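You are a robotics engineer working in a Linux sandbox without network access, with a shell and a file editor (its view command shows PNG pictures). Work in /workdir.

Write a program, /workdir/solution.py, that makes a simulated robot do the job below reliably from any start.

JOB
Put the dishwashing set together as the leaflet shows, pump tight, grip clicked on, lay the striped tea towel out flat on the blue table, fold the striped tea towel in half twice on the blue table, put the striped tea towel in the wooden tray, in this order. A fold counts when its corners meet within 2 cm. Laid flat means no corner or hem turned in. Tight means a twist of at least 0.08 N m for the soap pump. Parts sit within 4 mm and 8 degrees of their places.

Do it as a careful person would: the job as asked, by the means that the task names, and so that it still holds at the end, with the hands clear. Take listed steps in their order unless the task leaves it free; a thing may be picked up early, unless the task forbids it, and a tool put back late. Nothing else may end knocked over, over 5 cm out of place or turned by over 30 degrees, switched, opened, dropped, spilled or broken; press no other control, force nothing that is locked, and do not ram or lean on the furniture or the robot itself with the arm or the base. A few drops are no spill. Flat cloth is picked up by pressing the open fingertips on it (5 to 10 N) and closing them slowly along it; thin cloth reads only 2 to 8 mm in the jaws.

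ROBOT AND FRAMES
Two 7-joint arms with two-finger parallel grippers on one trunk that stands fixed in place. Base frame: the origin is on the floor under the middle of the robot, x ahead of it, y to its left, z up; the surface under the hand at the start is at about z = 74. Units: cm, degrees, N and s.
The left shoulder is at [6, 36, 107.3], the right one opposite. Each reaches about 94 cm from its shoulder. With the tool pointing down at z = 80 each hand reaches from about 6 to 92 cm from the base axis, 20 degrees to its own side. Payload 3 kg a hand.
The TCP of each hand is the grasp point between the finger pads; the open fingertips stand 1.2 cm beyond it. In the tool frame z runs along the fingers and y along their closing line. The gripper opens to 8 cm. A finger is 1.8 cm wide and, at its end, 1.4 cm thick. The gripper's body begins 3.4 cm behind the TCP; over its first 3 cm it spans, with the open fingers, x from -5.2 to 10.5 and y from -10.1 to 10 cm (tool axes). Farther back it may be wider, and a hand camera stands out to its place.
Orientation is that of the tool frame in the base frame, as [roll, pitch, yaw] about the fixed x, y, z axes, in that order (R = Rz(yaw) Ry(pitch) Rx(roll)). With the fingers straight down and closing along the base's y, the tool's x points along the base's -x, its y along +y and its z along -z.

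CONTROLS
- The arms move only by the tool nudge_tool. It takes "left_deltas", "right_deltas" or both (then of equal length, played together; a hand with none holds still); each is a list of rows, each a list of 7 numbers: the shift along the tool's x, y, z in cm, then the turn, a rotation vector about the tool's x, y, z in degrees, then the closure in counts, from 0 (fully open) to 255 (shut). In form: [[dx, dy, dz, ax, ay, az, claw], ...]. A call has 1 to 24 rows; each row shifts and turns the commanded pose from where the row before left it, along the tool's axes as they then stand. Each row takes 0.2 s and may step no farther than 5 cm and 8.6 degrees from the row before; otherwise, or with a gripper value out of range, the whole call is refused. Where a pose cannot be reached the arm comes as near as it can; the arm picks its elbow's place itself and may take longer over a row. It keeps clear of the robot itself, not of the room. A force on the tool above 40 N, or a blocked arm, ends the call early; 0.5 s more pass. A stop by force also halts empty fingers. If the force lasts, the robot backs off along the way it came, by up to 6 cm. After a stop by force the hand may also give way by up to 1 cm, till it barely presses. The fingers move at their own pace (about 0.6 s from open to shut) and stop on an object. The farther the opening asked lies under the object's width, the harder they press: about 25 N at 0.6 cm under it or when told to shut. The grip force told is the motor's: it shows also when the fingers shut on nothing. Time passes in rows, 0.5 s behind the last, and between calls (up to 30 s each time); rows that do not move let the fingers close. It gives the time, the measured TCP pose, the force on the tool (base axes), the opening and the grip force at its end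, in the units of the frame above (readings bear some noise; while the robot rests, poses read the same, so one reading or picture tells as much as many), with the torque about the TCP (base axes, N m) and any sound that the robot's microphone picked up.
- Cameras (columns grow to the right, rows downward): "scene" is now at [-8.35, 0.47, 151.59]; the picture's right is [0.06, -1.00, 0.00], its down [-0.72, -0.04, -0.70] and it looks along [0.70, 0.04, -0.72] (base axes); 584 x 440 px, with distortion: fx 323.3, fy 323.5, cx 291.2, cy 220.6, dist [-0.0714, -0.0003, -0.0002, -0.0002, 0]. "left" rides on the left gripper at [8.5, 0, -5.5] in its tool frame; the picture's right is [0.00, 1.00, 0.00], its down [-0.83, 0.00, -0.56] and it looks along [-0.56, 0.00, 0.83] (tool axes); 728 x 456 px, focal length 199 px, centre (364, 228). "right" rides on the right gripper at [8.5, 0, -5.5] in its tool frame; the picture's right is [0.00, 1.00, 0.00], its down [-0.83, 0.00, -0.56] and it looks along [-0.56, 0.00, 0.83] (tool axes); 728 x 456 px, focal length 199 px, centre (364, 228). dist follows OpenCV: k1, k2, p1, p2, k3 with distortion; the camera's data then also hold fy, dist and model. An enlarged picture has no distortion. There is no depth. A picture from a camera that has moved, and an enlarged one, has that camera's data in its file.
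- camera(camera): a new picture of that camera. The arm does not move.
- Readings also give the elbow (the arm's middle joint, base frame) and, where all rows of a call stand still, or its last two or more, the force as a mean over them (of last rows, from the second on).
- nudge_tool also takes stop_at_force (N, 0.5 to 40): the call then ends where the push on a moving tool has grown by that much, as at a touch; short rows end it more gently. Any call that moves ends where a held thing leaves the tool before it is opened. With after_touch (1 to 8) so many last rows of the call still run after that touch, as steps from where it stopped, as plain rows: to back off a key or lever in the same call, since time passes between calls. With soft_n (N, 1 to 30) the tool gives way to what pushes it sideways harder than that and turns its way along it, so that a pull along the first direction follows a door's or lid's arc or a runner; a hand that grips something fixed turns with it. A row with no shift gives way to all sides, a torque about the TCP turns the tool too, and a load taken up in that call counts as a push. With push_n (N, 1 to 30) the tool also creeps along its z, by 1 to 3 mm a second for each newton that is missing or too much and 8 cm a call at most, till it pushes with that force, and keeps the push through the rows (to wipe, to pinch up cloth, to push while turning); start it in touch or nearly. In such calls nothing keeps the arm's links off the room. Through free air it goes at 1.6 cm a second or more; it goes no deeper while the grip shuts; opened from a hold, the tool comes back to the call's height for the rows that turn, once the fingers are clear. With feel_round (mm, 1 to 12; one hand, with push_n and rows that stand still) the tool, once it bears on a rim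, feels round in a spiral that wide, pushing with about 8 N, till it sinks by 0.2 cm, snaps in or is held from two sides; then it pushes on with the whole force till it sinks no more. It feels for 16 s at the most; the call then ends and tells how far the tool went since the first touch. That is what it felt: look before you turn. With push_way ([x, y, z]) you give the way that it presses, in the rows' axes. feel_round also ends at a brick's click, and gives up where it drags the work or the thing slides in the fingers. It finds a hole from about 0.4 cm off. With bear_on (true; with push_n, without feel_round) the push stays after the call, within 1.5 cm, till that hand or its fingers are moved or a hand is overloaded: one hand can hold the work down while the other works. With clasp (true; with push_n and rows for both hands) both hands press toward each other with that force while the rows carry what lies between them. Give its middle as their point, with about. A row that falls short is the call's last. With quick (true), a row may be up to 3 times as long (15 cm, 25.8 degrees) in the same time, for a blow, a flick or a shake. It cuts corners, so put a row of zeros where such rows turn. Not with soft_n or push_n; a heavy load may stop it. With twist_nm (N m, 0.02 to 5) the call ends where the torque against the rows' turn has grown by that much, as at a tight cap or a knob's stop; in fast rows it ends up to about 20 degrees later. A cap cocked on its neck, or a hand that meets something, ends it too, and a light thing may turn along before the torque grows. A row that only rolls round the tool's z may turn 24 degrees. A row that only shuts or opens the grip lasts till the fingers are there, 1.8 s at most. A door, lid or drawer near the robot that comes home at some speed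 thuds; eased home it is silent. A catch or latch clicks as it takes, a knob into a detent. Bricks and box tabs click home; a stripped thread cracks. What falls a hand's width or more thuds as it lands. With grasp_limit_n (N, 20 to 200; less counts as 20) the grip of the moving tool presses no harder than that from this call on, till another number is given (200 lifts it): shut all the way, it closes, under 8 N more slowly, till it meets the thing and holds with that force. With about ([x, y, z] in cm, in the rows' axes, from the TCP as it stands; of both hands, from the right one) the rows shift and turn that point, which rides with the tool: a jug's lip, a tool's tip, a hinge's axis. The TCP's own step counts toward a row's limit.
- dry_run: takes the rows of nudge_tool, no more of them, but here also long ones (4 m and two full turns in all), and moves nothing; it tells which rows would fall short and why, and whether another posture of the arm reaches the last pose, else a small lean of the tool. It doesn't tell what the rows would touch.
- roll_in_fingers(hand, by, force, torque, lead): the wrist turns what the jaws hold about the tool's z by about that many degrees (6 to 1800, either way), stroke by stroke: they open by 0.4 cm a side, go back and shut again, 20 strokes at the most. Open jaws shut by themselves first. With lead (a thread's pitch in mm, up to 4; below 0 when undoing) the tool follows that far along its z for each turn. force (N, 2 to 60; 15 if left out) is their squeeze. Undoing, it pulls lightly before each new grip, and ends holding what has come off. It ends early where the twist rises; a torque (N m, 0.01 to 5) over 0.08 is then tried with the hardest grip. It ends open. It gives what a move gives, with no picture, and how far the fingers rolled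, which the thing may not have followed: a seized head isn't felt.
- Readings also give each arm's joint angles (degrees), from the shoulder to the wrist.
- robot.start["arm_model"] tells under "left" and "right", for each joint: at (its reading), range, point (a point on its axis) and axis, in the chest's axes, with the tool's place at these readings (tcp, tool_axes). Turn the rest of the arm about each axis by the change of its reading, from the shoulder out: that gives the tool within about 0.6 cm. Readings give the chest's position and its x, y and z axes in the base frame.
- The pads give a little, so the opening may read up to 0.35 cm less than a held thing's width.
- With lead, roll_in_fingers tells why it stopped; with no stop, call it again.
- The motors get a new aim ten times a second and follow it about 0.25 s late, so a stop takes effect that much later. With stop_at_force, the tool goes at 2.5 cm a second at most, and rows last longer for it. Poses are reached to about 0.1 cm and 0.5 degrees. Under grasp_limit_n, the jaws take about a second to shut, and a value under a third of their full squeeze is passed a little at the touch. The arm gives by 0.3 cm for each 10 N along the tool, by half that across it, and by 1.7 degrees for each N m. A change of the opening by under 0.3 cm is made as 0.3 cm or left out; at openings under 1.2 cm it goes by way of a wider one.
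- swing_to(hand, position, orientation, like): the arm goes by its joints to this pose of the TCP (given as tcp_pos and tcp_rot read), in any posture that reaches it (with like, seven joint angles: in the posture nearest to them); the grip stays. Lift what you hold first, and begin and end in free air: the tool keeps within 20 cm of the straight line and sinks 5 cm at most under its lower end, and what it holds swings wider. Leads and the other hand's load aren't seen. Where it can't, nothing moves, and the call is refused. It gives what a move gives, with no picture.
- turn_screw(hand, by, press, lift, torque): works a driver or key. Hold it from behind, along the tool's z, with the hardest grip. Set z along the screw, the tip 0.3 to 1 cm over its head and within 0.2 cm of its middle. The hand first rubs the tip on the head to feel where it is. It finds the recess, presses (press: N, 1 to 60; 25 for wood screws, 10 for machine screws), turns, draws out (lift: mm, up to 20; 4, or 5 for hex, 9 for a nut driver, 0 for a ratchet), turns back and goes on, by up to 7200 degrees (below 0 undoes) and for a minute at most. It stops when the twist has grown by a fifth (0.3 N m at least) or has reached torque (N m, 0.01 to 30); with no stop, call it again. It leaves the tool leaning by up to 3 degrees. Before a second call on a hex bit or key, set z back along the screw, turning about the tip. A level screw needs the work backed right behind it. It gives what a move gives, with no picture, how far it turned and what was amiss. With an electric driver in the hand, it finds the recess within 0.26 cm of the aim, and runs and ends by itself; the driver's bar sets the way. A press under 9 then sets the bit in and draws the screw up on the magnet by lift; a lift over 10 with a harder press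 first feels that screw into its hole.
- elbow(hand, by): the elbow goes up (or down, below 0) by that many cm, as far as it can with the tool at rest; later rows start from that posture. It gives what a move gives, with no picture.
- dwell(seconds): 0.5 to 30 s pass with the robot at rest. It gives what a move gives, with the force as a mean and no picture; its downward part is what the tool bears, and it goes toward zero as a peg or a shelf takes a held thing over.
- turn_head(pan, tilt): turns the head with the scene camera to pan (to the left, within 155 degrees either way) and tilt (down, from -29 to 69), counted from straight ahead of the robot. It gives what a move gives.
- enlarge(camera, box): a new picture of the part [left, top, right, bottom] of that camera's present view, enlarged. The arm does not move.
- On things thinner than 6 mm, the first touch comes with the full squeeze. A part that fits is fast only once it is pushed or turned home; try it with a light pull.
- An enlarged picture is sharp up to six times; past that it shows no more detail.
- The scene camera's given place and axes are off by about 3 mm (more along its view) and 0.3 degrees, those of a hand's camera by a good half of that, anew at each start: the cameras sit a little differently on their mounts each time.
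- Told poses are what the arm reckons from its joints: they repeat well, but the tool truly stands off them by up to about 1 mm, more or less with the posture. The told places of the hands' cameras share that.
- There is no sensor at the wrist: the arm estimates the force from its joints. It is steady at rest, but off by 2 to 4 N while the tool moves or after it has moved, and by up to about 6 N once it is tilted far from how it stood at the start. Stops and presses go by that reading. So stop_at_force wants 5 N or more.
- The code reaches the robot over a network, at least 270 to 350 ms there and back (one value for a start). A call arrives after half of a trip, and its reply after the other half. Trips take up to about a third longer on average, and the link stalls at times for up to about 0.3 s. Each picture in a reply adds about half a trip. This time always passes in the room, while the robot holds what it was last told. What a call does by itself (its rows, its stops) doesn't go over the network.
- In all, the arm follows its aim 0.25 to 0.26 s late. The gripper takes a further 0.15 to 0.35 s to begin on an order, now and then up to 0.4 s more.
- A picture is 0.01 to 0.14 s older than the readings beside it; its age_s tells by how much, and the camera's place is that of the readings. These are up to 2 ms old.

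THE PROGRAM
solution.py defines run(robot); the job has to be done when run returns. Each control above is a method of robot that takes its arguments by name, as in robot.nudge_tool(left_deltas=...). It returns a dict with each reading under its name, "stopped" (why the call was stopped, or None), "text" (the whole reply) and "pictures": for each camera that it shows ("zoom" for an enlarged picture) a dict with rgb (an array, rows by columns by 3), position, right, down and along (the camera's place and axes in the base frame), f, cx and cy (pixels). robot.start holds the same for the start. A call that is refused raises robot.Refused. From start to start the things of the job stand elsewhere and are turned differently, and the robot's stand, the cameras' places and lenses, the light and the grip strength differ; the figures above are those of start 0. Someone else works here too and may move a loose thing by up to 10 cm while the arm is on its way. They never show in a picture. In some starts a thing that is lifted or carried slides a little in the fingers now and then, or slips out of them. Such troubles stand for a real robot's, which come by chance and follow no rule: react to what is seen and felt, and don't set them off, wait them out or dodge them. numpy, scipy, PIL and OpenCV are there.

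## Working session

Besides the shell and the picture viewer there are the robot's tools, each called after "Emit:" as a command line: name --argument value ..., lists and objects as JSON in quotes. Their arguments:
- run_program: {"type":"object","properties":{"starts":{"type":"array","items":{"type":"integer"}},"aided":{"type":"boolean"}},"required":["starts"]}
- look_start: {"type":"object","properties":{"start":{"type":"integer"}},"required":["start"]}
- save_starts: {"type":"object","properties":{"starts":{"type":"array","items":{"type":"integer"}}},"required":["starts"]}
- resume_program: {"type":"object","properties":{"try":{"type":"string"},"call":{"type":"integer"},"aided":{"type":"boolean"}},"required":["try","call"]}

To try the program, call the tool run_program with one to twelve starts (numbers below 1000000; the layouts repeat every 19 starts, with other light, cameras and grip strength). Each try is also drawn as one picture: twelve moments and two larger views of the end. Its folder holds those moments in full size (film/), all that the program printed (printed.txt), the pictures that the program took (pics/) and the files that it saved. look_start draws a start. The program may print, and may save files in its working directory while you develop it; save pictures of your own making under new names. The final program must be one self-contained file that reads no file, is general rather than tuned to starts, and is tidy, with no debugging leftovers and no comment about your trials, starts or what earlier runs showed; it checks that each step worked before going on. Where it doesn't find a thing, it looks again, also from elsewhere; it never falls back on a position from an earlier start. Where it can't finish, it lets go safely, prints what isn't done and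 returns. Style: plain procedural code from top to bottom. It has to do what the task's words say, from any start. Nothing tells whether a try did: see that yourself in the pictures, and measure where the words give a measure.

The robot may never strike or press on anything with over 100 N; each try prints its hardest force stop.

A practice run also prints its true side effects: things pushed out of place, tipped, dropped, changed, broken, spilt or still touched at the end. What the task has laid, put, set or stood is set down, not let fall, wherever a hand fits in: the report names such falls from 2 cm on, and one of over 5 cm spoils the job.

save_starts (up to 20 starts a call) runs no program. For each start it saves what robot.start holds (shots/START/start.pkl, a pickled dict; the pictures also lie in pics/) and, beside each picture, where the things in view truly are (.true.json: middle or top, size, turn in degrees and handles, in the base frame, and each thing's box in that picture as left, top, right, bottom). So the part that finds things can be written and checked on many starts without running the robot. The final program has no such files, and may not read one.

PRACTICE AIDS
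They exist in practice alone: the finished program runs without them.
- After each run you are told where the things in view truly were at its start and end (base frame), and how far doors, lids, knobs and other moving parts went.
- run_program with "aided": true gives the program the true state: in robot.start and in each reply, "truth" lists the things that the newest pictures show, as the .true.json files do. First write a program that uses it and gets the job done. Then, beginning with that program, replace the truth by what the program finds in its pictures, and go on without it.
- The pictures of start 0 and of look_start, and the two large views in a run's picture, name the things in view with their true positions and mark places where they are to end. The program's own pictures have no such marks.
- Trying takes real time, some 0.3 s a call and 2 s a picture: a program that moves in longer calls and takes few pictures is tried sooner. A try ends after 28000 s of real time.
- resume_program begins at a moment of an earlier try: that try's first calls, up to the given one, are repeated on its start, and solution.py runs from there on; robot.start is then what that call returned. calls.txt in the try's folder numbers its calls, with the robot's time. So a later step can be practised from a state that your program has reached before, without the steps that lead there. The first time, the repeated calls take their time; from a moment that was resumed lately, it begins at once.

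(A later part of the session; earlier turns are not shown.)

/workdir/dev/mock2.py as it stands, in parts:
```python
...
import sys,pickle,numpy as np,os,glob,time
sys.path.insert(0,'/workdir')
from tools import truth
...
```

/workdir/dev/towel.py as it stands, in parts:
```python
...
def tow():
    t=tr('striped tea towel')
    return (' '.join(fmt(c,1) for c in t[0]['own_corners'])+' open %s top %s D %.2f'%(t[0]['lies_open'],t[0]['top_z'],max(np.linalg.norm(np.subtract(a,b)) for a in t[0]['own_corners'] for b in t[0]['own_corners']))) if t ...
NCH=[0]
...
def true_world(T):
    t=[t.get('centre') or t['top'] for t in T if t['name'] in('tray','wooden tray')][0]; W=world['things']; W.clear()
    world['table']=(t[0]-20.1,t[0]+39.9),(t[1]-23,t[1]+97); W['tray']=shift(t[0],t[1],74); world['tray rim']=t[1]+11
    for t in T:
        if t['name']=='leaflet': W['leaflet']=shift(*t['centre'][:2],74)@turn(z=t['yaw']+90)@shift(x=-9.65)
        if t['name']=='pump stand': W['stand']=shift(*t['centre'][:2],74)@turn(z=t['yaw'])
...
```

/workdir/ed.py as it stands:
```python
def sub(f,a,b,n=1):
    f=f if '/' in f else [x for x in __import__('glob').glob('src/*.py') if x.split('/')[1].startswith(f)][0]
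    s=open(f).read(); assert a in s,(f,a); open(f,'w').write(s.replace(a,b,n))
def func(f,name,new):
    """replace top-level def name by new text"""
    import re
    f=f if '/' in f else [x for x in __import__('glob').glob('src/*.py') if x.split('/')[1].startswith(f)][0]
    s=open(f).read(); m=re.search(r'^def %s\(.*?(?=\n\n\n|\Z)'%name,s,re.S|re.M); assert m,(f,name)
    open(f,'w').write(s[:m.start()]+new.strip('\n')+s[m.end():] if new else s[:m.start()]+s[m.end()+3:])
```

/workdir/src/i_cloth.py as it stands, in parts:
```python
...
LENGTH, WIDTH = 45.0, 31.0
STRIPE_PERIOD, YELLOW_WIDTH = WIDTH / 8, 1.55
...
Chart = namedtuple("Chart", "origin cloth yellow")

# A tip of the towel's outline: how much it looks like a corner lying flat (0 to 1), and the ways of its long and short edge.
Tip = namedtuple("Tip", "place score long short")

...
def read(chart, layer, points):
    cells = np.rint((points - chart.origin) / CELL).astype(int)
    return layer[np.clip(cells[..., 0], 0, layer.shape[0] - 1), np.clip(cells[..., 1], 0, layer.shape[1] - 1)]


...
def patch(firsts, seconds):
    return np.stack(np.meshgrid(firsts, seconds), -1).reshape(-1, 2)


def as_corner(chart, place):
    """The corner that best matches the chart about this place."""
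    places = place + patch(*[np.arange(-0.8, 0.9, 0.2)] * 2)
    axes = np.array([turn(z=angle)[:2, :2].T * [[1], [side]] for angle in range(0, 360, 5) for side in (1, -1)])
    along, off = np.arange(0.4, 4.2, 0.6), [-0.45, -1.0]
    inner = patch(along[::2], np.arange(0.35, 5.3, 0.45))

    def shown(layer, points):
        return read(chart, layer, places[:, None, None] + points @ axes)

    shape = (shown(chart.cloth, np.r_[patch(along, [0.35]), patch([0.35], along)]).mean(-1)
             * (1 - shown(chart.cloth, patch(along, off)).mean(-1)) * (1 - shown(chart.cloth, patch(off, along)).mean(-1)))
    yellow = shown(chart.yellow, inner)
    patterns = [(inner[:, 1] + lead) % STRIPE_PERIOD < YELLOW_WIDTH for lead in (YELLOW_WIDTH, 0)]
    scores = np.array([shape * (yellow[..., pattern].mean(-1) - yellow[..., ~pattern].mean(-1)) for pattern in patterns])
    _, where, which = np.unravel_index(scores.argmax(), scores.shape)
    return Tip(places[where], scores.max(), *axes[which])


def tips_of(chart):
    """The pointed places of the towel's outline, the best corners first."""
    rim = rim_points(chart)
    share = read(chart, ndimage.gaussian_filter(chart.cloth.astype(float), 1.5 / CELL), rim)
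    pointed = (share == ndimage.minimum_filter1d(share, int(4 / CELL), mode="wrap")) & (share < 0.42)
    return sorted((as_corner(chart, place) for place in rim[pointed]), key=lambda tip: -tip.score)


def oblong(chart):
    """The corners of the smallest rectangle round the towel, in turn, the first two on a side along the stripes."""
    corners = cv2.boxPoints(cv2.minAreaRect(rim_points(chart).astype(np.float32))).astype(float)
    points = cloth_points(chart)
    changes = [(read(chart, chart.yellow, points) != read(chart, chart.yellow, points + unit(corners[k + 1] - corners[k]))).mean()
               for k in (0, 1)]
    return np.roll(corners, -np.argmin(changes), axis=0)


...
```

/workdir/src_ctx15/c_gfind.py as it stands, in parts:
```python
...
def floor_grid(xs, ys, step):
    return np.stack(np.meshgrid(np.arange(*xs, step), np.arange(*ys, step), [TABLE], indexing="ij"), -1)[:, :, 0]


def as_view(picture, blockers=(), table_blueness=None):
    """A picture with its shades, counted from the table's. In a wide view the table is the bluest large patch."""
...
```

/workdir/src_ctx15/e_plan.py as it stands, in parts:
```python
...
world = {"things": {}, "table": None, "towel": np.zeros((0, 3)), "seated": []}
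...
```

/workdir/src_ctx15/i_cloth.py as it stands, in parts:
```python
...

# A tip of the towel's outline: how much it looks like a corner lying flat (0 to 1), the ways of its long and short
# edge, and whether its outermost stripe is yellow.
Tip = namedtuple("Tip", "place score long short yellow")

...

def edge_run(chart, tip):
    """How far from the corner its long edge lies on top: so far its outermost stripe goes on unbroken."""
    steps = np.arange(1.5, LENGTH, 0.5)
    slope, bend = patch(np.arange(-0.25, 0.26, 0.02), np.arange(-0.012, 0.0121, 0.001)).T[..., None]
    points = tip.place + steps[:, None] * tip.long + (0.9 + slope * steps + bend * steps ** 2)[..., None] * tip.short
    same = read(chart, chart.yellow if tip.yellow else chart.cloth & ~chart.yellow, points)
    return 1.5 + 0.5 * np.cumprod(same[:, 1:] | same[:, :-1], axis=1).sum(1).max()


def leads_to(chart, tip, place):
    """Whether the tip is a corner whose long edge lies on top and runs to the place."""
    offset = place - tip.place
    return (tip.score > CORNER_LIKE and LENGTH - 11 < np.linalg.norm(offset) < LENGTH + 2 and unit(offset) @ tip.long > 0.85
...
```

```bash
cd /workdir && cat > /tmp/t50.py <<'E'
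import sys,pickle,glob,re,os,numpy as np,cv2
sys.path.insert(0,'/workdir'); os.makedirs('/tmp/mk',exist_ok=True); os.chdir('/tmp/mk')
src=''.join(open(f).read() for f in sorted(glob.glob('/workdir/src/[a-l]_*.py')))
g=globals(); exec(compile(src,'src','exec'),g)
def note(*a): pass
def fmt(a,n=2): return '['+' '.join('%.*f'%(n,x) for x in np.ravel(a))+']'
def load(f):
    d=pickle.load(open(f,'rb')); n=np.prod(d['shape']); u=lambda k:np.unpackbits(d[k])[:n].reshape(d['shape']).astype(bool)
    ch=Chart(d['origin'],u('cloth'),u('yellow'))
    world['things']={'tray':d['tray']}; world['tray rim']=d['tray'][1,3]+11; o=d['origin']; world['table']=(o[0],o[0]+60),(o[1],o[1]+120)
    return ch,d
def draw(ch,d,tips=(),title='',s=5,extra=()):
    y0=world['tray rim']-12; H,W=42,66
    G=floor_grid((ch.origin[0]-2,ch.origin[0]+H),(y0,y0+W),1/s)[::-1,::-1][:H*s,:W*s][...,:2]
    top=G[0,0]
    im=np.full(G.shape[:2]+(3,),90,np.uint8); im[read(ch,ch.cloth,G)]=230; im[read(ch,ch.yellow,G)]=(30,170,220); im[G[...,0]<ch.origin[0]]=30
    px=lambda p:(int((top[1]-p[1])*s),int((top[0]-p[0])*s))
    for t,txt in tips:
        cv2.line(im,px(t.place),px(t.place+4*t.long),(0,0,255),2); cv2.putText(im,txt,(px(t.place)[0]-20,px(t.place)[1]-4),0,.45,(255,255,0),1,cv2.LINE_AA)
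    for t in d['truth']:
        for k,q in enumerate(t['own_corners']): cv2.putText(im,str(k),(px(q)[0]-5,px(q)[1]+5),0,.5,(0,200,0),2)
    for h,T in d.get('hands',{}).items(): cv2.circle(im,px(T[:2,3]),4,(255,0,255),-1)
    for p in extra: cv2.circle(im,px(p),1,(255,0,0),-1)
    cv2.putText(im,title,(3,13),0,.45,(255,255,255),1); return im
def grid(ims,cols,f='/workdir/v.png'):
    ims=list(ims)+[ims[0]*0]*(-len(ims)%cols); cv2.imwrite(f,np.vstack([np.hstack(ims[i:i+cols]) for i in range(0,len(ims),cols)]))
def laids():
    for s in (0,1,3,4,5,8,9,10,12,13,14,16):
        L=open(f'/workdir/runs/068_start{s}/log.txt').read().split('\n')
        for i,l in enumerate(L):
            w=l.split()
            if len(w)>2 and w[1]=='laid':
                t=float(w[0]); sp=[float(x.split()[2]) for x in L[:i] if ' span ' in x][-1]
                nxt=[x.split() for x in L[i+1:]]
                cov=float(nxt[0][2]) if nxt[0][1:2]==['covers'] else None
                area=[float(x[4]) for x in nxt if x[1:2]==['chart']]
                f=[f for f in (f'/workdir/runs/068_start{s}/laid%04d.pkl'%k for k in (t,t-.06)) if os.path.exists(f)]
                if f: yield dict(s=s,t=t,end=int(w[2]),span=sp,cov=cov,area=area[0] if area else None,f=f[0],spread=nxt[1][1:3]==['>>','spread'])
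E
cat > /tmp/t51.py <<'E'
exec(open('/tmp/t50.py').read())
ims=[]
for r in laids():
    if r['cov'] and r['cov']>.6:
        ch,d=load(r['f']); T=[t for t in tips_of(ch) if t.score>.5]
        if r['spread'] and r['area'] and r['area']>.98 and len(ims)%5: continue
        ims.append(draw(ch,d,[(t,'%d'%(100*t.score)) for t in T],'%d@%d S%.0f C%.2f %s'%(r['s'],r['t'],r['span'],r['cov'],'A%.2f'%r['area'] if r['spread'] else ''),s=4))
print(len(ims)); grid(ims,6)
E
rm -f v.png; python /tmp/t51.py
python - <<'E'
import re,numpy as np
for s in (0,1,3,4,5,8,9,10,12,13,14,16):
    L=open(f'/workdir/runs/068_start{s}/log.txt').read().split('\n'); o=[]
    for i,l in enumerate(L):
        if ' covers 1.00' in l or ' covers 0.98' in l or 'covers 0.97' in l:
            sp=[x for x in L[:i] if ' span ' in x][-1]; C=np.array([list(map(float,m.split())) for m in re.findall(r'\[([-\d. ]+)\]',sp)]); z=np.sort(C[:,2])
            C2=np.array([list(map(float,m.split())) for m in re.findall(r'\[([-\d. ]+)\]',L[i-1])]); f={0:40,1:35,3:45,4:40,5:30,8:25,9:40,10:35,12:30,13:45,14:25,16:35}[s]
            o.append('%d: hang %.1f %.1f far %.1f %.1f'%(float(l.split()[0]),113.3-z[0],113.3-z[1],*(C2[np.argsort(C[:,2])[:2],0]-f)))
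    print(s,' | '.join(o))
E
```

```text
0 460: hang 25.5 21.0 far 26.2 22.3 | 534: hang 24.9 23.1 far 26.4 24.7 | 608: hang 27.4 26.7 far 27.3 27.7
1 1296: hang 25.8 22.7 far 26.8 23.2
3 387: hang 25.9 18.3 far 27.2 18.6 | 837: hang 26.7 26.3 far 27.1 25.4 | 908: hang 27.2 27.0 far 27.3 27.7
4 309: hang 26.6 22.3 far 28.8 24.7 | 652: hang 26.7 24.4 far 28.3 24.7
5 528: hang 27.9 26.1 far 25.2 24.4 | 619: hang 26.9 25.7 far 25.4 25.0
8 918: hang 23.7 22.1 far 23.8 21.7
9 
10 
12 694: hang 26.9 26.8 far 28.1 27.7 | 766: hang 27.0 26.9 far 29.1 29.3 | 856: hang 27.1 27.0 far 29.1 29.2 | 927: hang 26.9 26.9 far 29.1 29.3 | 1023: hang 26.9 26.7 far 29.1 28.9 | 1173: hang 26.7 26.6 far 27.9 26.0
13 428: hang 27.2 27.1 far 27.1 27.3 | 845: hang 26.6 26.1 far 27.5 27.6 | 916: hang 26.9 26.7 far 28.2 27.7 | 986: hang 27.0 26.9 far 28.3 27.8 | 1055: hang 26.9 26.7 far 28.2 27.8 | 1124: hang 27.0 26.9 far 27.8 28.2 | 1271: hang 27.2 26.8 far 26.8 22.9
14 292: hang 26.0 24.7 far 28.4 26.4 | 927: hang 22.5 2.4 far 27.8 22.2
16 751: hang 26.3 25.3 far 27.1 24.5 | 821: hang 26.9 26.6 far 24.4 24.7 | 893: hang 26.5 25.8 far 24.6 24.6 | 966: hang 26.6 25.8 far 24.4 24.6Traceback (most recent call last):
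  File "/tmp/t51.py", line 7, in <module>
    ims.append(draw(ch,d,[(t,'%d'%(100*t.score)) for t in T],'%d@%d S%.0f C%.2f %s'%(r['s'],r['t'],r['span'],r['cov'],'A%.2f'%r['area'] if r['spread'] else ''),s=4))
                                                                                                                      ~~~~~~~^~~~~~~~~~
TypeError: must be real number, not NoneType
```

View /workdir/v.png

```text
The path /workdir/v.png does not exist. Please provide a valid path.
```

```bash
cd /workdir && sed -i "s/'A%.2f'%r\['area'\] if/'A%.2f'%(r['area'] or 0) if/" /tmp/t51.py; python /tmp/t51.py
```

```text
27
```

View /workdir/v.png

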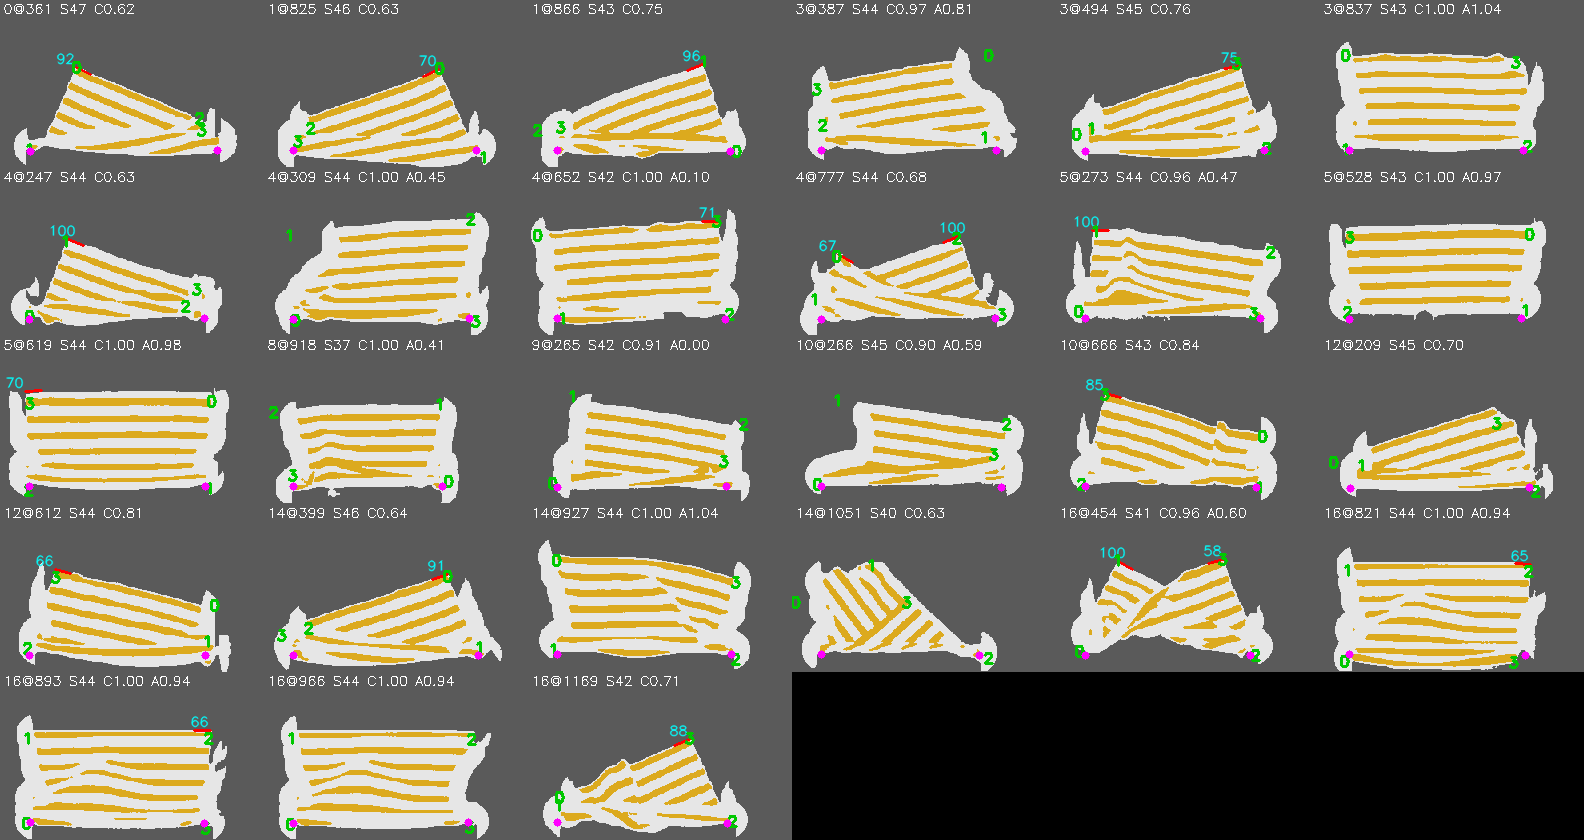

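```bash
cd /workdir && python - <<'E'
from ed import *
sub('i','''# A tip of the towel's outline: how much it looks like a corner lying flat (0 to 1), and the ways of its long and short edge.
Tip = namedtuple("Tip", "place score long short")''','''# A tip of the towel's outline: how much it looks like a corner lying flat (0 to 1), the ways of its long and short
# edge, and whether the stripe along its long edge is yellow.
Tip = namedtuple("Tip", "place score long short yellow", defaults=[False])''')
sub('i','''    _, where, which = np.unravel_index(scores.argmax(), scores.shape)
    return Tip(places[where], scores.max(), *axes[which])''','''    pattern, where, which = np.unravel_index(scores.argmax(), scores.shape)
    return Tip(places[where], scores.max(), *axes[which], pattern == 1)''')
sub('i','def oblong(chart):','''def edge_run(chart, tip):
    """How far from the corner its long edge lies on top: so far the yellow stripe next to it goes on unbroken."""
    steps = np.arange(1.5, LENGTH, 0.5)
    slope, bend = patch(np.arange(-0.25, 0.26, 0.02), np.arange(-0.012, 0.0121, 0.001)).T[..., None]
    inset = (YELLOW_WIDTH / 2 if tip.yellow else STRIPE_PERIOD - YELLOW_WIDTH / 2) + slope * steps + bend * steps ** 2
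    on, inside_it, outside_it = (read(chart, chart.yellow, tip.place + steps[:, None] * tip.long + (inset + beside)[..., None] * tip.short)
                                 for beside in (0, 1.6, -1.6))
    stripe = on & ~inside_it & ~outside_it
    return 1.5 + 0.5 * np.cumprod(stripe[:, 1:] | stripe[:, :-1], axis=1).sum(1).max()


def oblong(chart):''')
E
cat > /tmp/t52.py <<'E'
exec(open('/tmp/t50.py').read())
ims=[]; R=list(laids())
for r in R:
    if r['span']>47 and r['end']==4:
        ch,d=load(r['f']); T=[t for t in tips_of(ch) if t.score>.45]
        nxt=[x for x in R if x['s']==r['s'] and x['t']>r['t'] and x['end']==4][:1]
        ims.append(draw(ch,d,[(t,'%d r%d'%(100*t.score,edge_run(ch,t))) for t in T],'%d@%d S%.0f'%(r['s'],r['t'],r['span'])+''.join(' >S%.0f C%s'%(x['span'],x['cov']) for x in nxt),s=4))
print(len(ims)); grid(ims,6)
E
rm -f v.png; python /tmp/t52.py
```

```text
31
```

View /workdir/v.png

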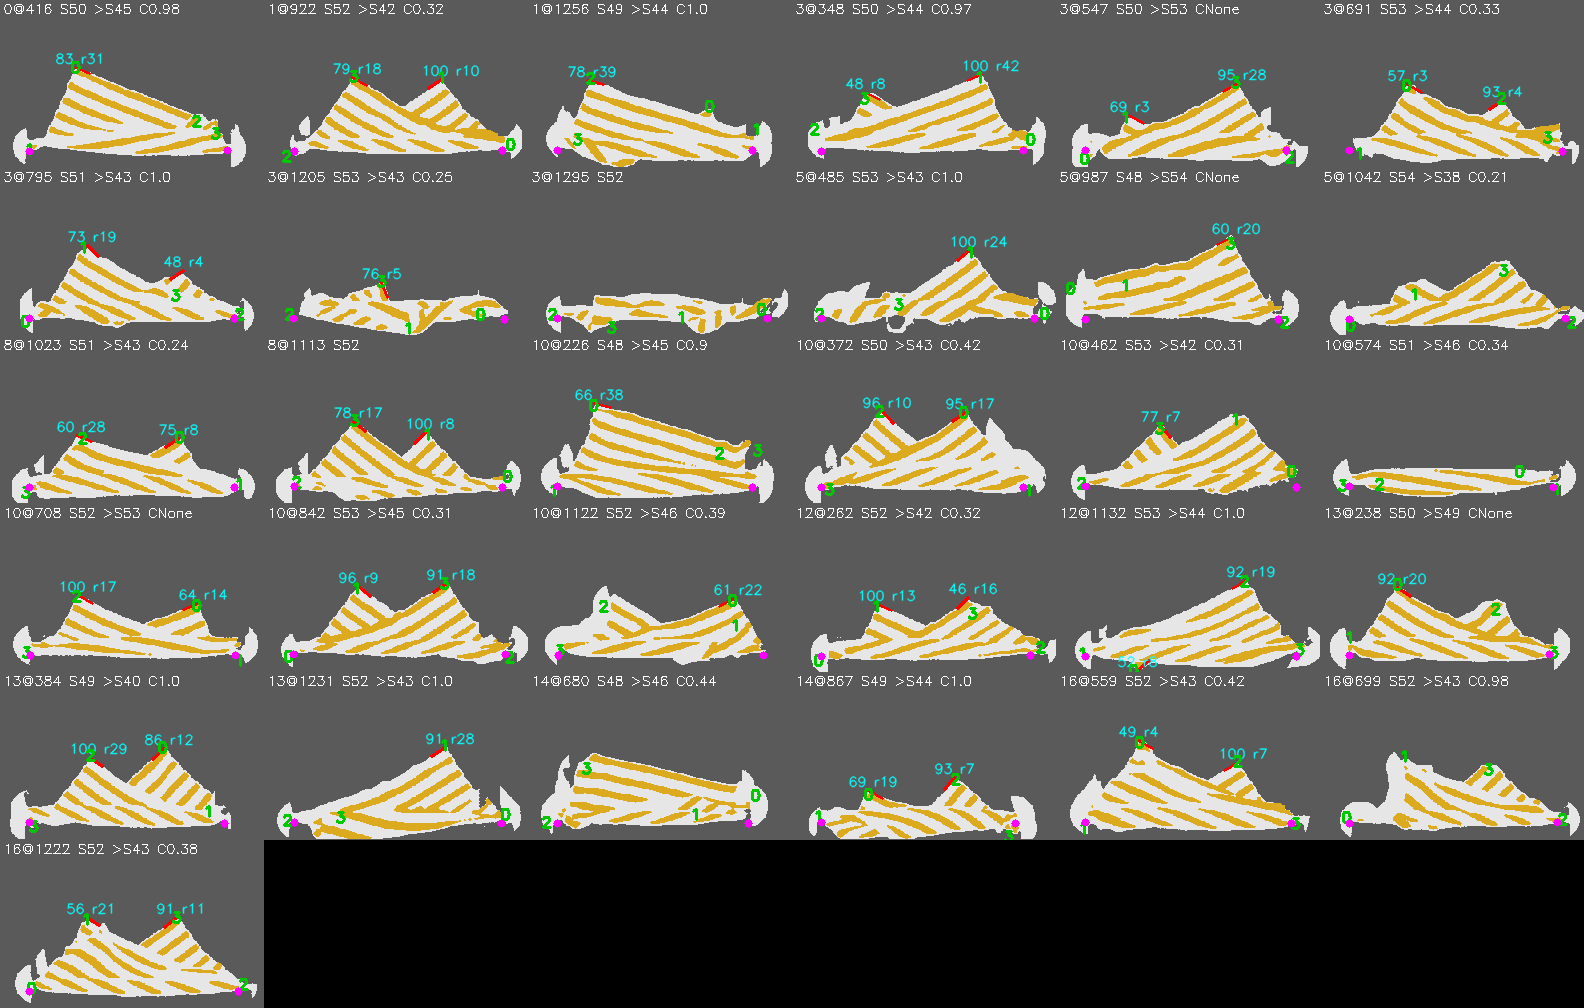

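```bash
cd /workdir && python tl.py 067 71 74 62 2>&1 | cut -c1-600; for s in 71 74 62; do grep -E "fold plan|trial" runs/067_start$s/log.txt | cut -c1-200 | head -8; done; grep -h -E "fold plan" runs/068_start*/log.txt; grep -h -B3 "fell short" runs/068_start13/log.txt | cut -c1-200
python - <<'E'
import re,numpy as np,glob
R=[]
for f in glob.glob('/workdir/runs/068_start*/log.txt'):
    L=[l for l in open(f).read().split('\n') if ' ! ' not in l]
    for i,l in enumerate(L):
        if ' pressed ' in l and L[i+1].split()[1]=='pinch':
            M=re.findall(r'([lr]) \[([^\]]*)\] F\[([^\]]*)\] T\[([^\]]*)\]',l); P=L[i+1].split()[2:2+len(M)]
            for k,((h,p,F,T),o) in enumerate(zip(M,P)):
                tk=L[i-len(M)+k].split(); 
                if tk[1]!='take': continue
                slide=float(tk[-2]); p=np.array(p.split(),float); F=eval(F); T=np.array(eval(T)); y=np.radians(p[3])
                yaxis=np.array([-np.sin(y),np.cos(y),0]); inward=yaxis*(np.sign(slide) or 1)
                lever=100*np.cross([0,0,1],T)@inward/F[2]
                R.append((float(o),lever,F[2],p[2],slide,p[4]))
R=np.array(R); R=R[R[:,4]!=0]
for a,b in ((-9,-3),(-3,-2),(-2,-1),(-1,0),(0,1),(1,2),(2,3),(3,9)):
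    m=(R[:,1]>a)&(R[:,1]<=b); print(a,b,m.sum(),(R[m,0]<.15).sum(),'z %.2f'%R[m,3].mean())
print(R[R[:,0]<.15].round(2)[:,[0,1,2,3,5]].tolist())
E
```

```text
71 #0(.19) O@610 t32 p.33 #1(.40) O@654 t79 p.27 #2(.41) t99 p.3 S49.4 #3(.45) t46 p1.08 S43.9 COV0.04 #4(.24) t45 40N p.27 S47.4 #5(.44) O@830 t45 p.36 #6(.37) O@888 t37 p.33 #7(.26) O@940 t33 p.24 !!towel_slipped_or_was_held #8(.25) O@982 t70 p.42 #9(.34) O@1033 t75 p.39 #10(.40) t64 p.27 S54.0 #11(.53) t92 p.3 S44.4 COV1.00 #12(1.04) F1@1190 !!right_hand_fell_short #13(1.02) F1@1251 !!right_hand_fell_short #14(1.02) F1@1312 !!right_hand_fell_short #15(1.02) F1@1373 !!right_hand_fell_short #16(1.02) F1@1435 !!right_hand_fell_short #17(1.02) F1@1495 !!right_hand_fell_short #18(1.02) F1@1556 !
74 #0(.22) O@601 t29 p.37 #1(.20) O@654 t36 p.63 #2(.35) O@697 t99 p.74 #3(.49) p1.63/.81 S53.2 COV0.42 #4(.39) O@821 t69 p.26 #5(.46) O@874 t46 p.63 #6(.37) O@919 t74 p.74 #7(.51) t61 p.26 S43.3 COV0.66 #8(.56) t75 40N p.78 S44.5 COV0.57 #9(.52) t99 p.7 S49.4 #10(.45) O@1092 t73 p.78 #11(.45) t50 p.15 S46.6 #12(.59) t69 40N p1.55 S53.7 #13(.44) t94 40N p.0 p.0 p.0 !!fingers_got_no_good_hold #14(.44) O@1288 t85 p.59 #15(.25) t52 p.67 S43.7
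62 #0(.21) O@548 t85 p.13 p.32 #1(.46) t53 p.23 S46.6 #2(.56) t91 p.23 S45.3 #3(.82) t97 p.31 S48.3 #4(.60) O@730 t99 p.25 #5(.42) t99 p.29 S50.8 #6(.58) t96 p.0 p.58 S43.0 COV0.98 #7(1.04) F1@892 p.25/.25 #8(.53) F2@976 p.4 R.49 #9(.26)[D1.4] TRAY@1066 p.38 #10(.26)[D1.8]
  32.4 trial every row is in reach
  32.4 trial every row is in reach
  32.4 trial every row is in reach
  32.4 trial every row is in reach
  91.2 trial every row is in reach
  91.2 trial every row is in reach
 129.0 trial every row is in reach
 129.0 trial every row is in reach
  32.3 trial every row is in reach
  32.3 trial every row is in reach
  32.3 trial every row is in reach
  32.3 trial every row is in reach
  96.7 trial every row is in reach
  96.7 trial every row is in reach
 130.6 trial every row is in reach
 130.6 trial every row is in reach
  33.5 trial every row is in reach
  33.5 trial every row is in reach
  87.3 trial every row is in reach
  87.3 trial every row is in reach
 120.4 trial every row is in reach
 120.4 trial every row is in reach
 156.8 trial every row is in reach
 156.8 trial every row is in reach
 652.3 fold plan -0.79 ['left', 'right'] [33 48] [33 11]
1335.9 fold plan -0.75 ['right', 'left'] [9 43] [9 11]
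 468.9 fold plan -0.64 ['left', 'right'] [33 48] [33 16]
1310.3 fold plan -0.64 ['left', 'right'] [33 48] [33 16]
 946.1 fold plan -0.44 ['right', 'left'] [4 43] [4 11]
 526.0    ! nudge_tool  ['right hand out of reach, approached as far as the arm can: row 2 (row 2: the arm would meet the other arm; short by 1.0 cm and 3.0 degrees)']
 533.8    ! nudge_tool  ['left hand out of reach, approached as far as the arm can: row 18 (row 18: the arm is stretched; short by 0.9 cm and 7.0 degrees)']
 535.0    ! nudge_tool  ['left hand out of reach, approached as far as the arm can: row 1 (row 1: the arm is stretched; short by 0.4 cm and 3.0 degrees)']
 535.0 SETBACK the left hand fell short
--
1374.0    ! nudge_tool  ['right hand out of reach, approached as far as the arm can: row 2 (row 2: the arm would meet the other arm; short by 1.2 cm and 4.0 degrees)']
1381.8    ! nudge_tool  ['left hand out of reach, approached as far as the arm can: row 18 (row 18: the arm is stretched; short by 0.5 cm and 3.0 degrees)']
1383.1    ! nudge_tool  ['left hand out of reach, approached as far as the arm can: row 2 (row 2: the arm is stretched; short by 1.0 cm and 7.0 degrees)']
1383.1 SETBACK the left hand fell short
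-9 -3 19 3 z 75.76
-3 -2 19 2 z 75.73
-2 -1 29 2 z 75.62
-1 0 36 0 z 75.48
0 1 33 0 z 75.49
1 2 35 6 z 75.45
2 3 30 6 z 75.54
3 9 61 21 z 75.57
[[0.0, 1.54, 7.4, 75.43, 0.1], [0.0, -1.35, 9.6, 80.71, 0.2], [0.0, -4.9, 8.9, 80.68, 0.0], [0.0, -2.59, 10.7, 80.59, -0.4], [0.0, 3.42, 7.7, 75.4, -0.1], [0.0, 2.83, 7.4, 75.52, -0.1], [0.0, 1.87, 8.8, 75.51, -0.3], [0.0, 2.39, 9.5, 75.51, 0.1], [0.11, 1.22, 7.5, 75.44, -0.2], [0.0, -2.45, 7.0, 75.59, -0.3], [0.0, 1.54, 7.3, 75.6, 0.2], [0.0, 3.88, 9.3, 75.54, 0.2], [0.0, 3.57, 9.1, 75.52, -0.2], [0.0, 9.65, 6.1, 75.59, -0.2], [0.04, 5.09, 9.6, 75.51, -0.2], [0.0, 4.59, 9.4, 75.56, -0.0], [0.0, 5.23, 8.1, 75.54, 0.2], [0.0, 1.34, 7.9, 75.54, 0.2], [0.0, 4.62, 9.3, 75.51, 0.3], [0.0, 4.95, 8.0, 75.54, -0.1], [0.0, 3.24, 9.4, 75.54, 0.2], [0.0, 4.24, 10.5, 75.52, 0.2], [0.0, 4.26, 7.8, 75.56, 0.1], [0.0, 5.04, 10.1, 75.5, 0.1], [0.0, 4.82, 10.3, 75.54, 0.1], [0.0, 6.06, 7.7, 75.54, 0.2], [0.0, 2.99, 9.7, 75.52, 0.1], [0.0, 5.24, 11.2, 75.51, -0.2], [0.0, 4.62, 7.5, 75.57, -0.0], [0.0, 3.53, 11.2, 75.53, 0.0], [0.0, 3.4, 10.4, 75.53, 0.3], [0.0, 2.9, 7.1, 75.56, 0.3], [0.04, 3.51, 10.3, 75.49, 0.0], [0.0, 12.5, 2.0, 75.44, -0.1], [0.1, 9.96, 1.2, 75.45, 0.2], [0.0, -4.11, 7.3, 75.54, -0.1], [0.0, 2.78, 10.2, 75.46, 0.1], [0.0, -1.66, 16.8, 75.39, -0.1], [0.0, 2.48, 6.4, 75.83, 0.0], [0.0, 4.49, 9.4, 75.71, 0.0], [0.0, 1.89, 7.2, 75.37, 0.2], [0.0, -3.77, 7.9, 75.39, -0.0], [0.0, 7.2, 7.6, 75.44, -0.1]]
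```

```bash
cd /workdir && sed -n 1,75p src/c_fit.py | grep -n -A32 "def as_view"; grep -n -A14 "def likeness\|def table_area" src/*.py | head -60; cat > /tmp/t53.py <<'E'
exec(open('/tmp/t50.py').read())
for k in (3,10):
    d=pickle.load(open('/workdir/runs/068_start4/view%02d.pkl'%k,'rb')); v=d['view']; rgb=v['rgb']; print(rgb.shape,v['table_blueness'])
    vv=as_view(v,[],v['table_blueness']); 
    if k==3:
        for x in (150,250,350,450,520):
            col=rgb[180:260:4,x]; print(x,[tuple(map(int,c)) for c in col[::2]]); 
        for y,x in((20,100),(60,300),(200,40),(200,90),(400,300)): print('table',rgb[y,x],vv['shades'][y,x].round(2))
    cv2.imwrite('/tmp/o%d.png'%k,rgb[:,:,::-1])
grid([cv2.imread('/tmp/o3.png'),cv2.imread('/tmp/o10.png')],2)
E
rm -f v.png; python /tmp/t53.py
```

```text
src/c_gfind.py:23:def likeness(view, name):
src/c_gfind.py-24-    """For each pixel, from 0 to 1: how much it has the thing's colour rather than the table's."""
src/c_gfind.py-25-    if name not in view["likeness"]:
src/c_gfind.py-26-        own, table = (np.exp(-0.5 * (((view["shades"] - mean) / spread) ** 2).sum(-1))
src/c_gfind.py-27-                      for mean, spread in (COLOURS[name], COLOURS["table"]))
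src/c_gfind.py-28-        view["likeness"][name] = (own / (own + table + 0.03)).astype(np.float32)
src/c_gfind.py-29-    return view["likeness"][name]
src/c_gfind.py-30-
src/c_gfind.py-31-
src/c_gfind.py-32-def silhouette(view, bodies):
src/c_gfind.py-33-    mask = np.zeros(view["rgb"].shape[:2], np.uint8)
src/c_gfind.py-34-    for shape, frame in bodies:
src/c_gfind.py-35-        for body in shape["solids"]:
src/c_gfind.py-36-            pixels = project(view, apply(frame, body["rings"].reshape(-1, 3)))
src/c_gfind.py-37-            cv2.fillConvexPoly(mask, cv2.convexHull(np.clip(pixels, -2e4, 2e4).astype(np.int32)), 1)
--
src/c_gfind.py:159:def table_area(view):
src/c_gfind.py-160-    """Where the blue table's top is: (front, back), (right, left)."""
src/c_gfind.py-161-    grid = floor_grid((10, 130), (-110, 120), 0.5)
src/c_gfind.py-162-    blue = sample(likeness(view, "table"), project(view, grid), cv2.BORDER_CONSTANT) > 0.25
src/c_gfind.py-163-    cover = ndimage.uniform_filter(blue.astype(float), (122, 240), mode="constant")
src/c_gfind.py-164-    guess = shift(*grid[np.unravel_index(cover.argmax(), cover.shape)] + [0.5, 0, 0])
src/c_gfind.py-165-    x, y = fit([view], MODELS["table"], guess, table_ways(ROUND))[0][:2, 3]
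src/c_gfind.py-166-    return (x - 30, x + 30), (y - 60, y + 60)
src/c_gfind.py-167-
src/c_gfind.py-168-
src/c_gfind.py-169-def find_leaflet(view, area):
src/c_gfind.py-170-    """The leaflet's foot is where a stretch of its width hides the table, with blue before and beside it."""
src/c_gfind.py-171-    (_, back), (right, left) = area
src/c_gfind.py-172-    board = np.array([[0.51 * z, y, z] for y in np.arange(-25.5, 26) for z in (-2, -1, 1, 2, 4, 6)])
src/c_gfind.py-173-    signs = np.where((np.abs(board[:, 1]) < 21) & (board[:, 2] > 0), -1, 1)
(456, 728, 3) 0.21735477
150 [(124, 145, 148), (117, 132, 133), (115, 120, 116), (86, 72, 57), (93, 69, 49), (101, 74, 51), (114, 81, 54), (118, 86, 57), (122, 88, 58), (187, 152, 121)]
250 [(254, 213, 53), (255, 247, 165), (254, 253, 252), (254, 253, 253), (250, 211, 48), (254, 209, 50), (255, 255, 240), (253, 252, 251), (255, 254, 253), (254, 215, 53)]
350 [(255, 255, 189), (254, 254, 254), (255, 255, 255), (255, 223, 56), (255, 221, 57), (255, 255, 238), (254, 255, 254), (253, 253, 251), (255, 218, 56), (251, 215, 54)]
450 [(255, 255, 255), (255, 255, 247), (252, 217, 50), (255, 223, 57), (254, 254, 253), (255, 255, 255), (254, 238, 144), (255, 219, 55), (255, 255, 200), (254, 255, 254)]
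520 [(255, 255, 223), (253, 227, 57), (255, 228, 62), (254, 253, 253), (255, 255, 254), (251, 237, 120), (255, 225, 59), (255, 255, 221), (255, 255, 255), (255, 255, 253)]
table [88 81 62] [-0.98  0.2  -0.34]
table [199 232 236] [ 0.01 -0.    0.01]
table [171 139 110] [-0.45  0.34 -0.39]
table [143 115  92] [-0.6   0.34 -0.38]
table [205 242 246] [ 0.04 -0.02  0.01]
(456, 728, 3) 0.21401024
```

View /workdir/v.png

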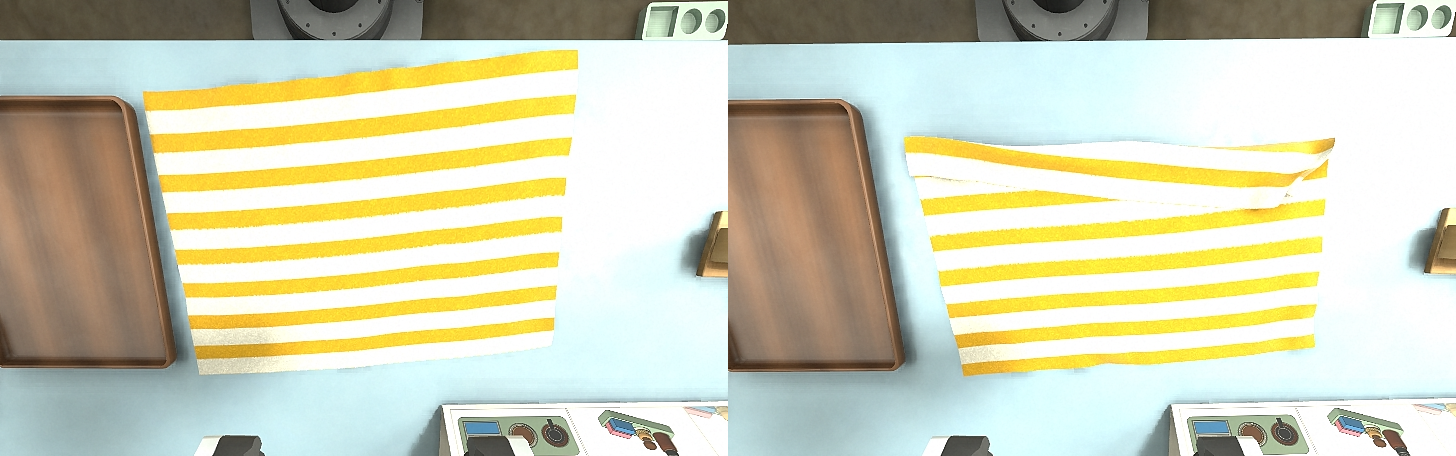

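```bash
cd /workdir && awk '$1>=1185 && $1<=1252' runs/067_start71/log.txt | sed 's/-0\.00/0/g; s/0\.00\b/0/g; s/  */ /g; s/open.*//' | cut -c1-260 | awk '!s[substr($0,8,60)]++' | head -24; grep -n -B1 -A22 "def as_view" src/*.py | cut -d- -f3- | head -40; awk '$1>=468 && $1<=535' runs/068_start13/log.txt | sed 's/-0\.00/0/g; s/0\.00\b/0/g; s/  */ /g; s/open.*//' | cut -c1-200 | head -8;  grep -A4 "fold plan" runs/068_start{1,3}/log.txt | grep -E "take|!" | cut -c1-200
```

```text
1185.6 REAL 58 min
1185.6 chart #12 area 1.04 [24.3 -17.3 74.1] [55.7 -18.1 74.1] [56.6 27.3 74.1] [24.9 26.9 74.1] 
1185.6 flat [0.1 0.2 0.0 0.1] 45.0 31.4
1190.4 >> fold_across
1190.4 trial every row is in reach
1190.4 trial left hand would fall short: row 12 (row 12: the arm would meet the other arm; short by 1.1 cm and 0.0 degrees; another posture of the arm reaches the last pose)
1190.4 trial left hand would fall short: row 11 (row 11: the arm would meet the other arm; short by 2.5 cm and 1.0 degrees; another posture of the arm reaches the last pose)
1190.4 trial left hand would fall short: row 14, 15 (row 14: the arm would meet the other arm; short by 1.4 cm and 1.0 degrees; another posture of the arm reaches the last pose)
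1190.4 trial left hand would fall short: row 11, 12, 13 (row 11: joint 2, 4 at its end (1 is at the shoulder); short by 4.9 cm and 5.0 degrees; another posture of the arm reaches the last pose) | right hand would fall short: row 12 (row 12: the arm would meet 
1190.4 fold plan 0.01 ['left', 'right'] [58 -10] [0.0 0.0 0.0 0.0 0.0 0.0 0.0 0.0 0.1 0.1 0.1 0.1 0.2 0.2 0.2 0.2 0.0 0.0 0.4 0.8 0.0 0.0 0.4 0.6 0.1 0.1 0.7 2.1 0.2 2.5 5.2 9.4]
1190.4 take left [54.6 5.2 75.3 -180.0 9.0 -0.0] -0.0 6
1190.4 take right [26.3 5.2 75.3 180.0 -0.0 -0.0] -0.0 6
1215.9 ! nudge_tool ['right hand out of reach, approached as far as the arm can: row 1 (row 1: the arm would meet the other arm; short by 1.1 cm and 3.0 degrees)']
1215.9 SETBACK the right hand fell short
1220.2 released ('left', 'right') {} [24.3 -17.3 74.1] [55.7 -18.1 74.1] [56.6 27.3 74.1] [24.9 26.9 74.1] 
1220.2 >> see_tray
1236.1 find tray 0.78 e[-0.18 0.21 0]
1246.0 REAL 60 min
1246.0 chart #13 area 1.02 [24.3 -17.3 74.1] [55.7 -18.1 74.1] [56.6 27.3 74.1] [24.9 26.9 74.1] 
1246.0 flat [0.3 0.2 0.1 0.1] 44.6 31.2
1246.0 folded [46.2 32.0] [45.2 45.2 45.2 45.0 45.0 45.0 44.6 45.0 44.8 44.6 45.0 44.6] [32.0 32.0 32.0 32.0 31.8 31.8 31.6 31.6 31.6 31.6 31.2 31.2]
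1251.0 trial left hand would fall short: row 20, 21 (row 20: joint 1, 2 at its end (1 is at the shoulder); short by 1.0 cm and 0.0 degrees; another posture of the arm reaches the last pose)
1251.0 fold plan 0.01 ['left', 'right'] [58 -5] [0.3 0.0 0.0 0.0 0.0 0.0 0.0 0.0 0.1 0.1 0.1 0.1 0.2 0.2 0.2 0.2 0.0 0.0 0.4 0.8 0.0 0.0 0.4 1.7 0.1 0.1 0.8 2.1 0.2 2.5 5.2 9.6]
1251.0 take left [54.6 5.1 75.3 -180.0 9.0 -0.0] -0.0 6

src/c_gfind.py:7:def as_view(picture, blockers=(), table_blueness=None):
    """A picture with its shades, counted from the table's. In a wide view the table is the bluest large patch."""
    view = {key: np.array(picture[key], float) for key in ("position", "right", "down", "along", "f", "cx", "cy")}
    tones = shades(picture["rgb"])
    flat = tones[::3, ::3].reshape(-1, 3)
    flat = flat[(flat[:, 2] - flat[:, 1] < 0.55) & (flat[:, 0] >= min(4.0, np.median(flat[:, 0])))]
    blueness = flat[:, 2] - flat[:, 1]
    if table_blueness is None:
        table_blueness = np.percentile(blueness, 97) - 0.02
    misfit = np.abs(blueness - table_blueness)
    table = np.median(flat[misfit < max(0.04, np.percentile(misfit, 1))], axis=0)
    view.update(rgb=picture["rgb"], shades=tones - table, table_blueness=table[2] - table[1],
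                blockers=list(blockers), likeness={})
    return view


def likeness(view, name):
    """For each pixel, from 0 to 1: how much it has the thing's colour rather than the table's."""
    if name not in view["likeness"]:
        own, table = (np.exp(-0.5 * (((view["shades"] - mean) / spread) ** 2).sum(-1))
                      for mean, spread in (COLOURS[name], COLOURS["table"]))
        view["likeness"][name] = (own / (own + table + 0.03)).astype(np.float32)
    return view["likeness"][name]
 468.9 trial left hand would fall short: row 4 (row 4: the arm would meet the other arm; short by 5.7 cm and 0.0 degrees; another posture of the arm reaches the last pose) | right hand would fall shor
 468.9 trial left hand would fall short: row 4, 9 (row 4: the arm would meet the other arm; short by 6.0 cm and 0.0 degrees; another posture of the arm reaches the last pose) | right hand would fall s
 468.9 trial left hand would fall short: row 4, 9 (row 4: the arm would meet the other arm; short by 6.0 cm and 0.0 degrees; another posture of the arm reaches the last pose) | right hand would fall s
 468.9 trial every row is in reach
 468.9 fold plan -0.64 ['left', 'right'] [33 48] [33 16]
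 468.9 take left [78.5 4.6 75.3 -179.6 12.0 -0.0] -0.0 6
 468.9 take right [49.6 4.4 75.3 180.4 12.0 -0.0] -0.0 6
 491.4 pressed l [78.77 4.58 75.54 -179.60 12.10 0] F[-3.8, -0.1, 10.0] T[0.02, 0.0, 0.11] r [49.66 4.40 75.52 180.50 12.20 0] F[-0.2, -0.3, 10.6] T[-0.21, 0.21, -0.04] [79.8 -18.2 74.1] [48.5 -18.8 7
runs/068_start1/log.txt-1335.9 take right [67.7 -7.8 75.3 175.1 -0.0 -0.0] -0.0 6
runs/068_start1/log.txt-1335.9 take left [38.4 -5.3 75.3 -184.9 -0.0 -0.0] -0.0 6
runs/068_start3/log.txt- 946.1 take right [78.6 -6.4 75.3 180.1 9.0 -0.0] -0.0 6
runs/068_start3/log.txt- 946.1 take left [49.4 -6.5 75.3 -179.9 24.0 -0.0] -0.0 6
```

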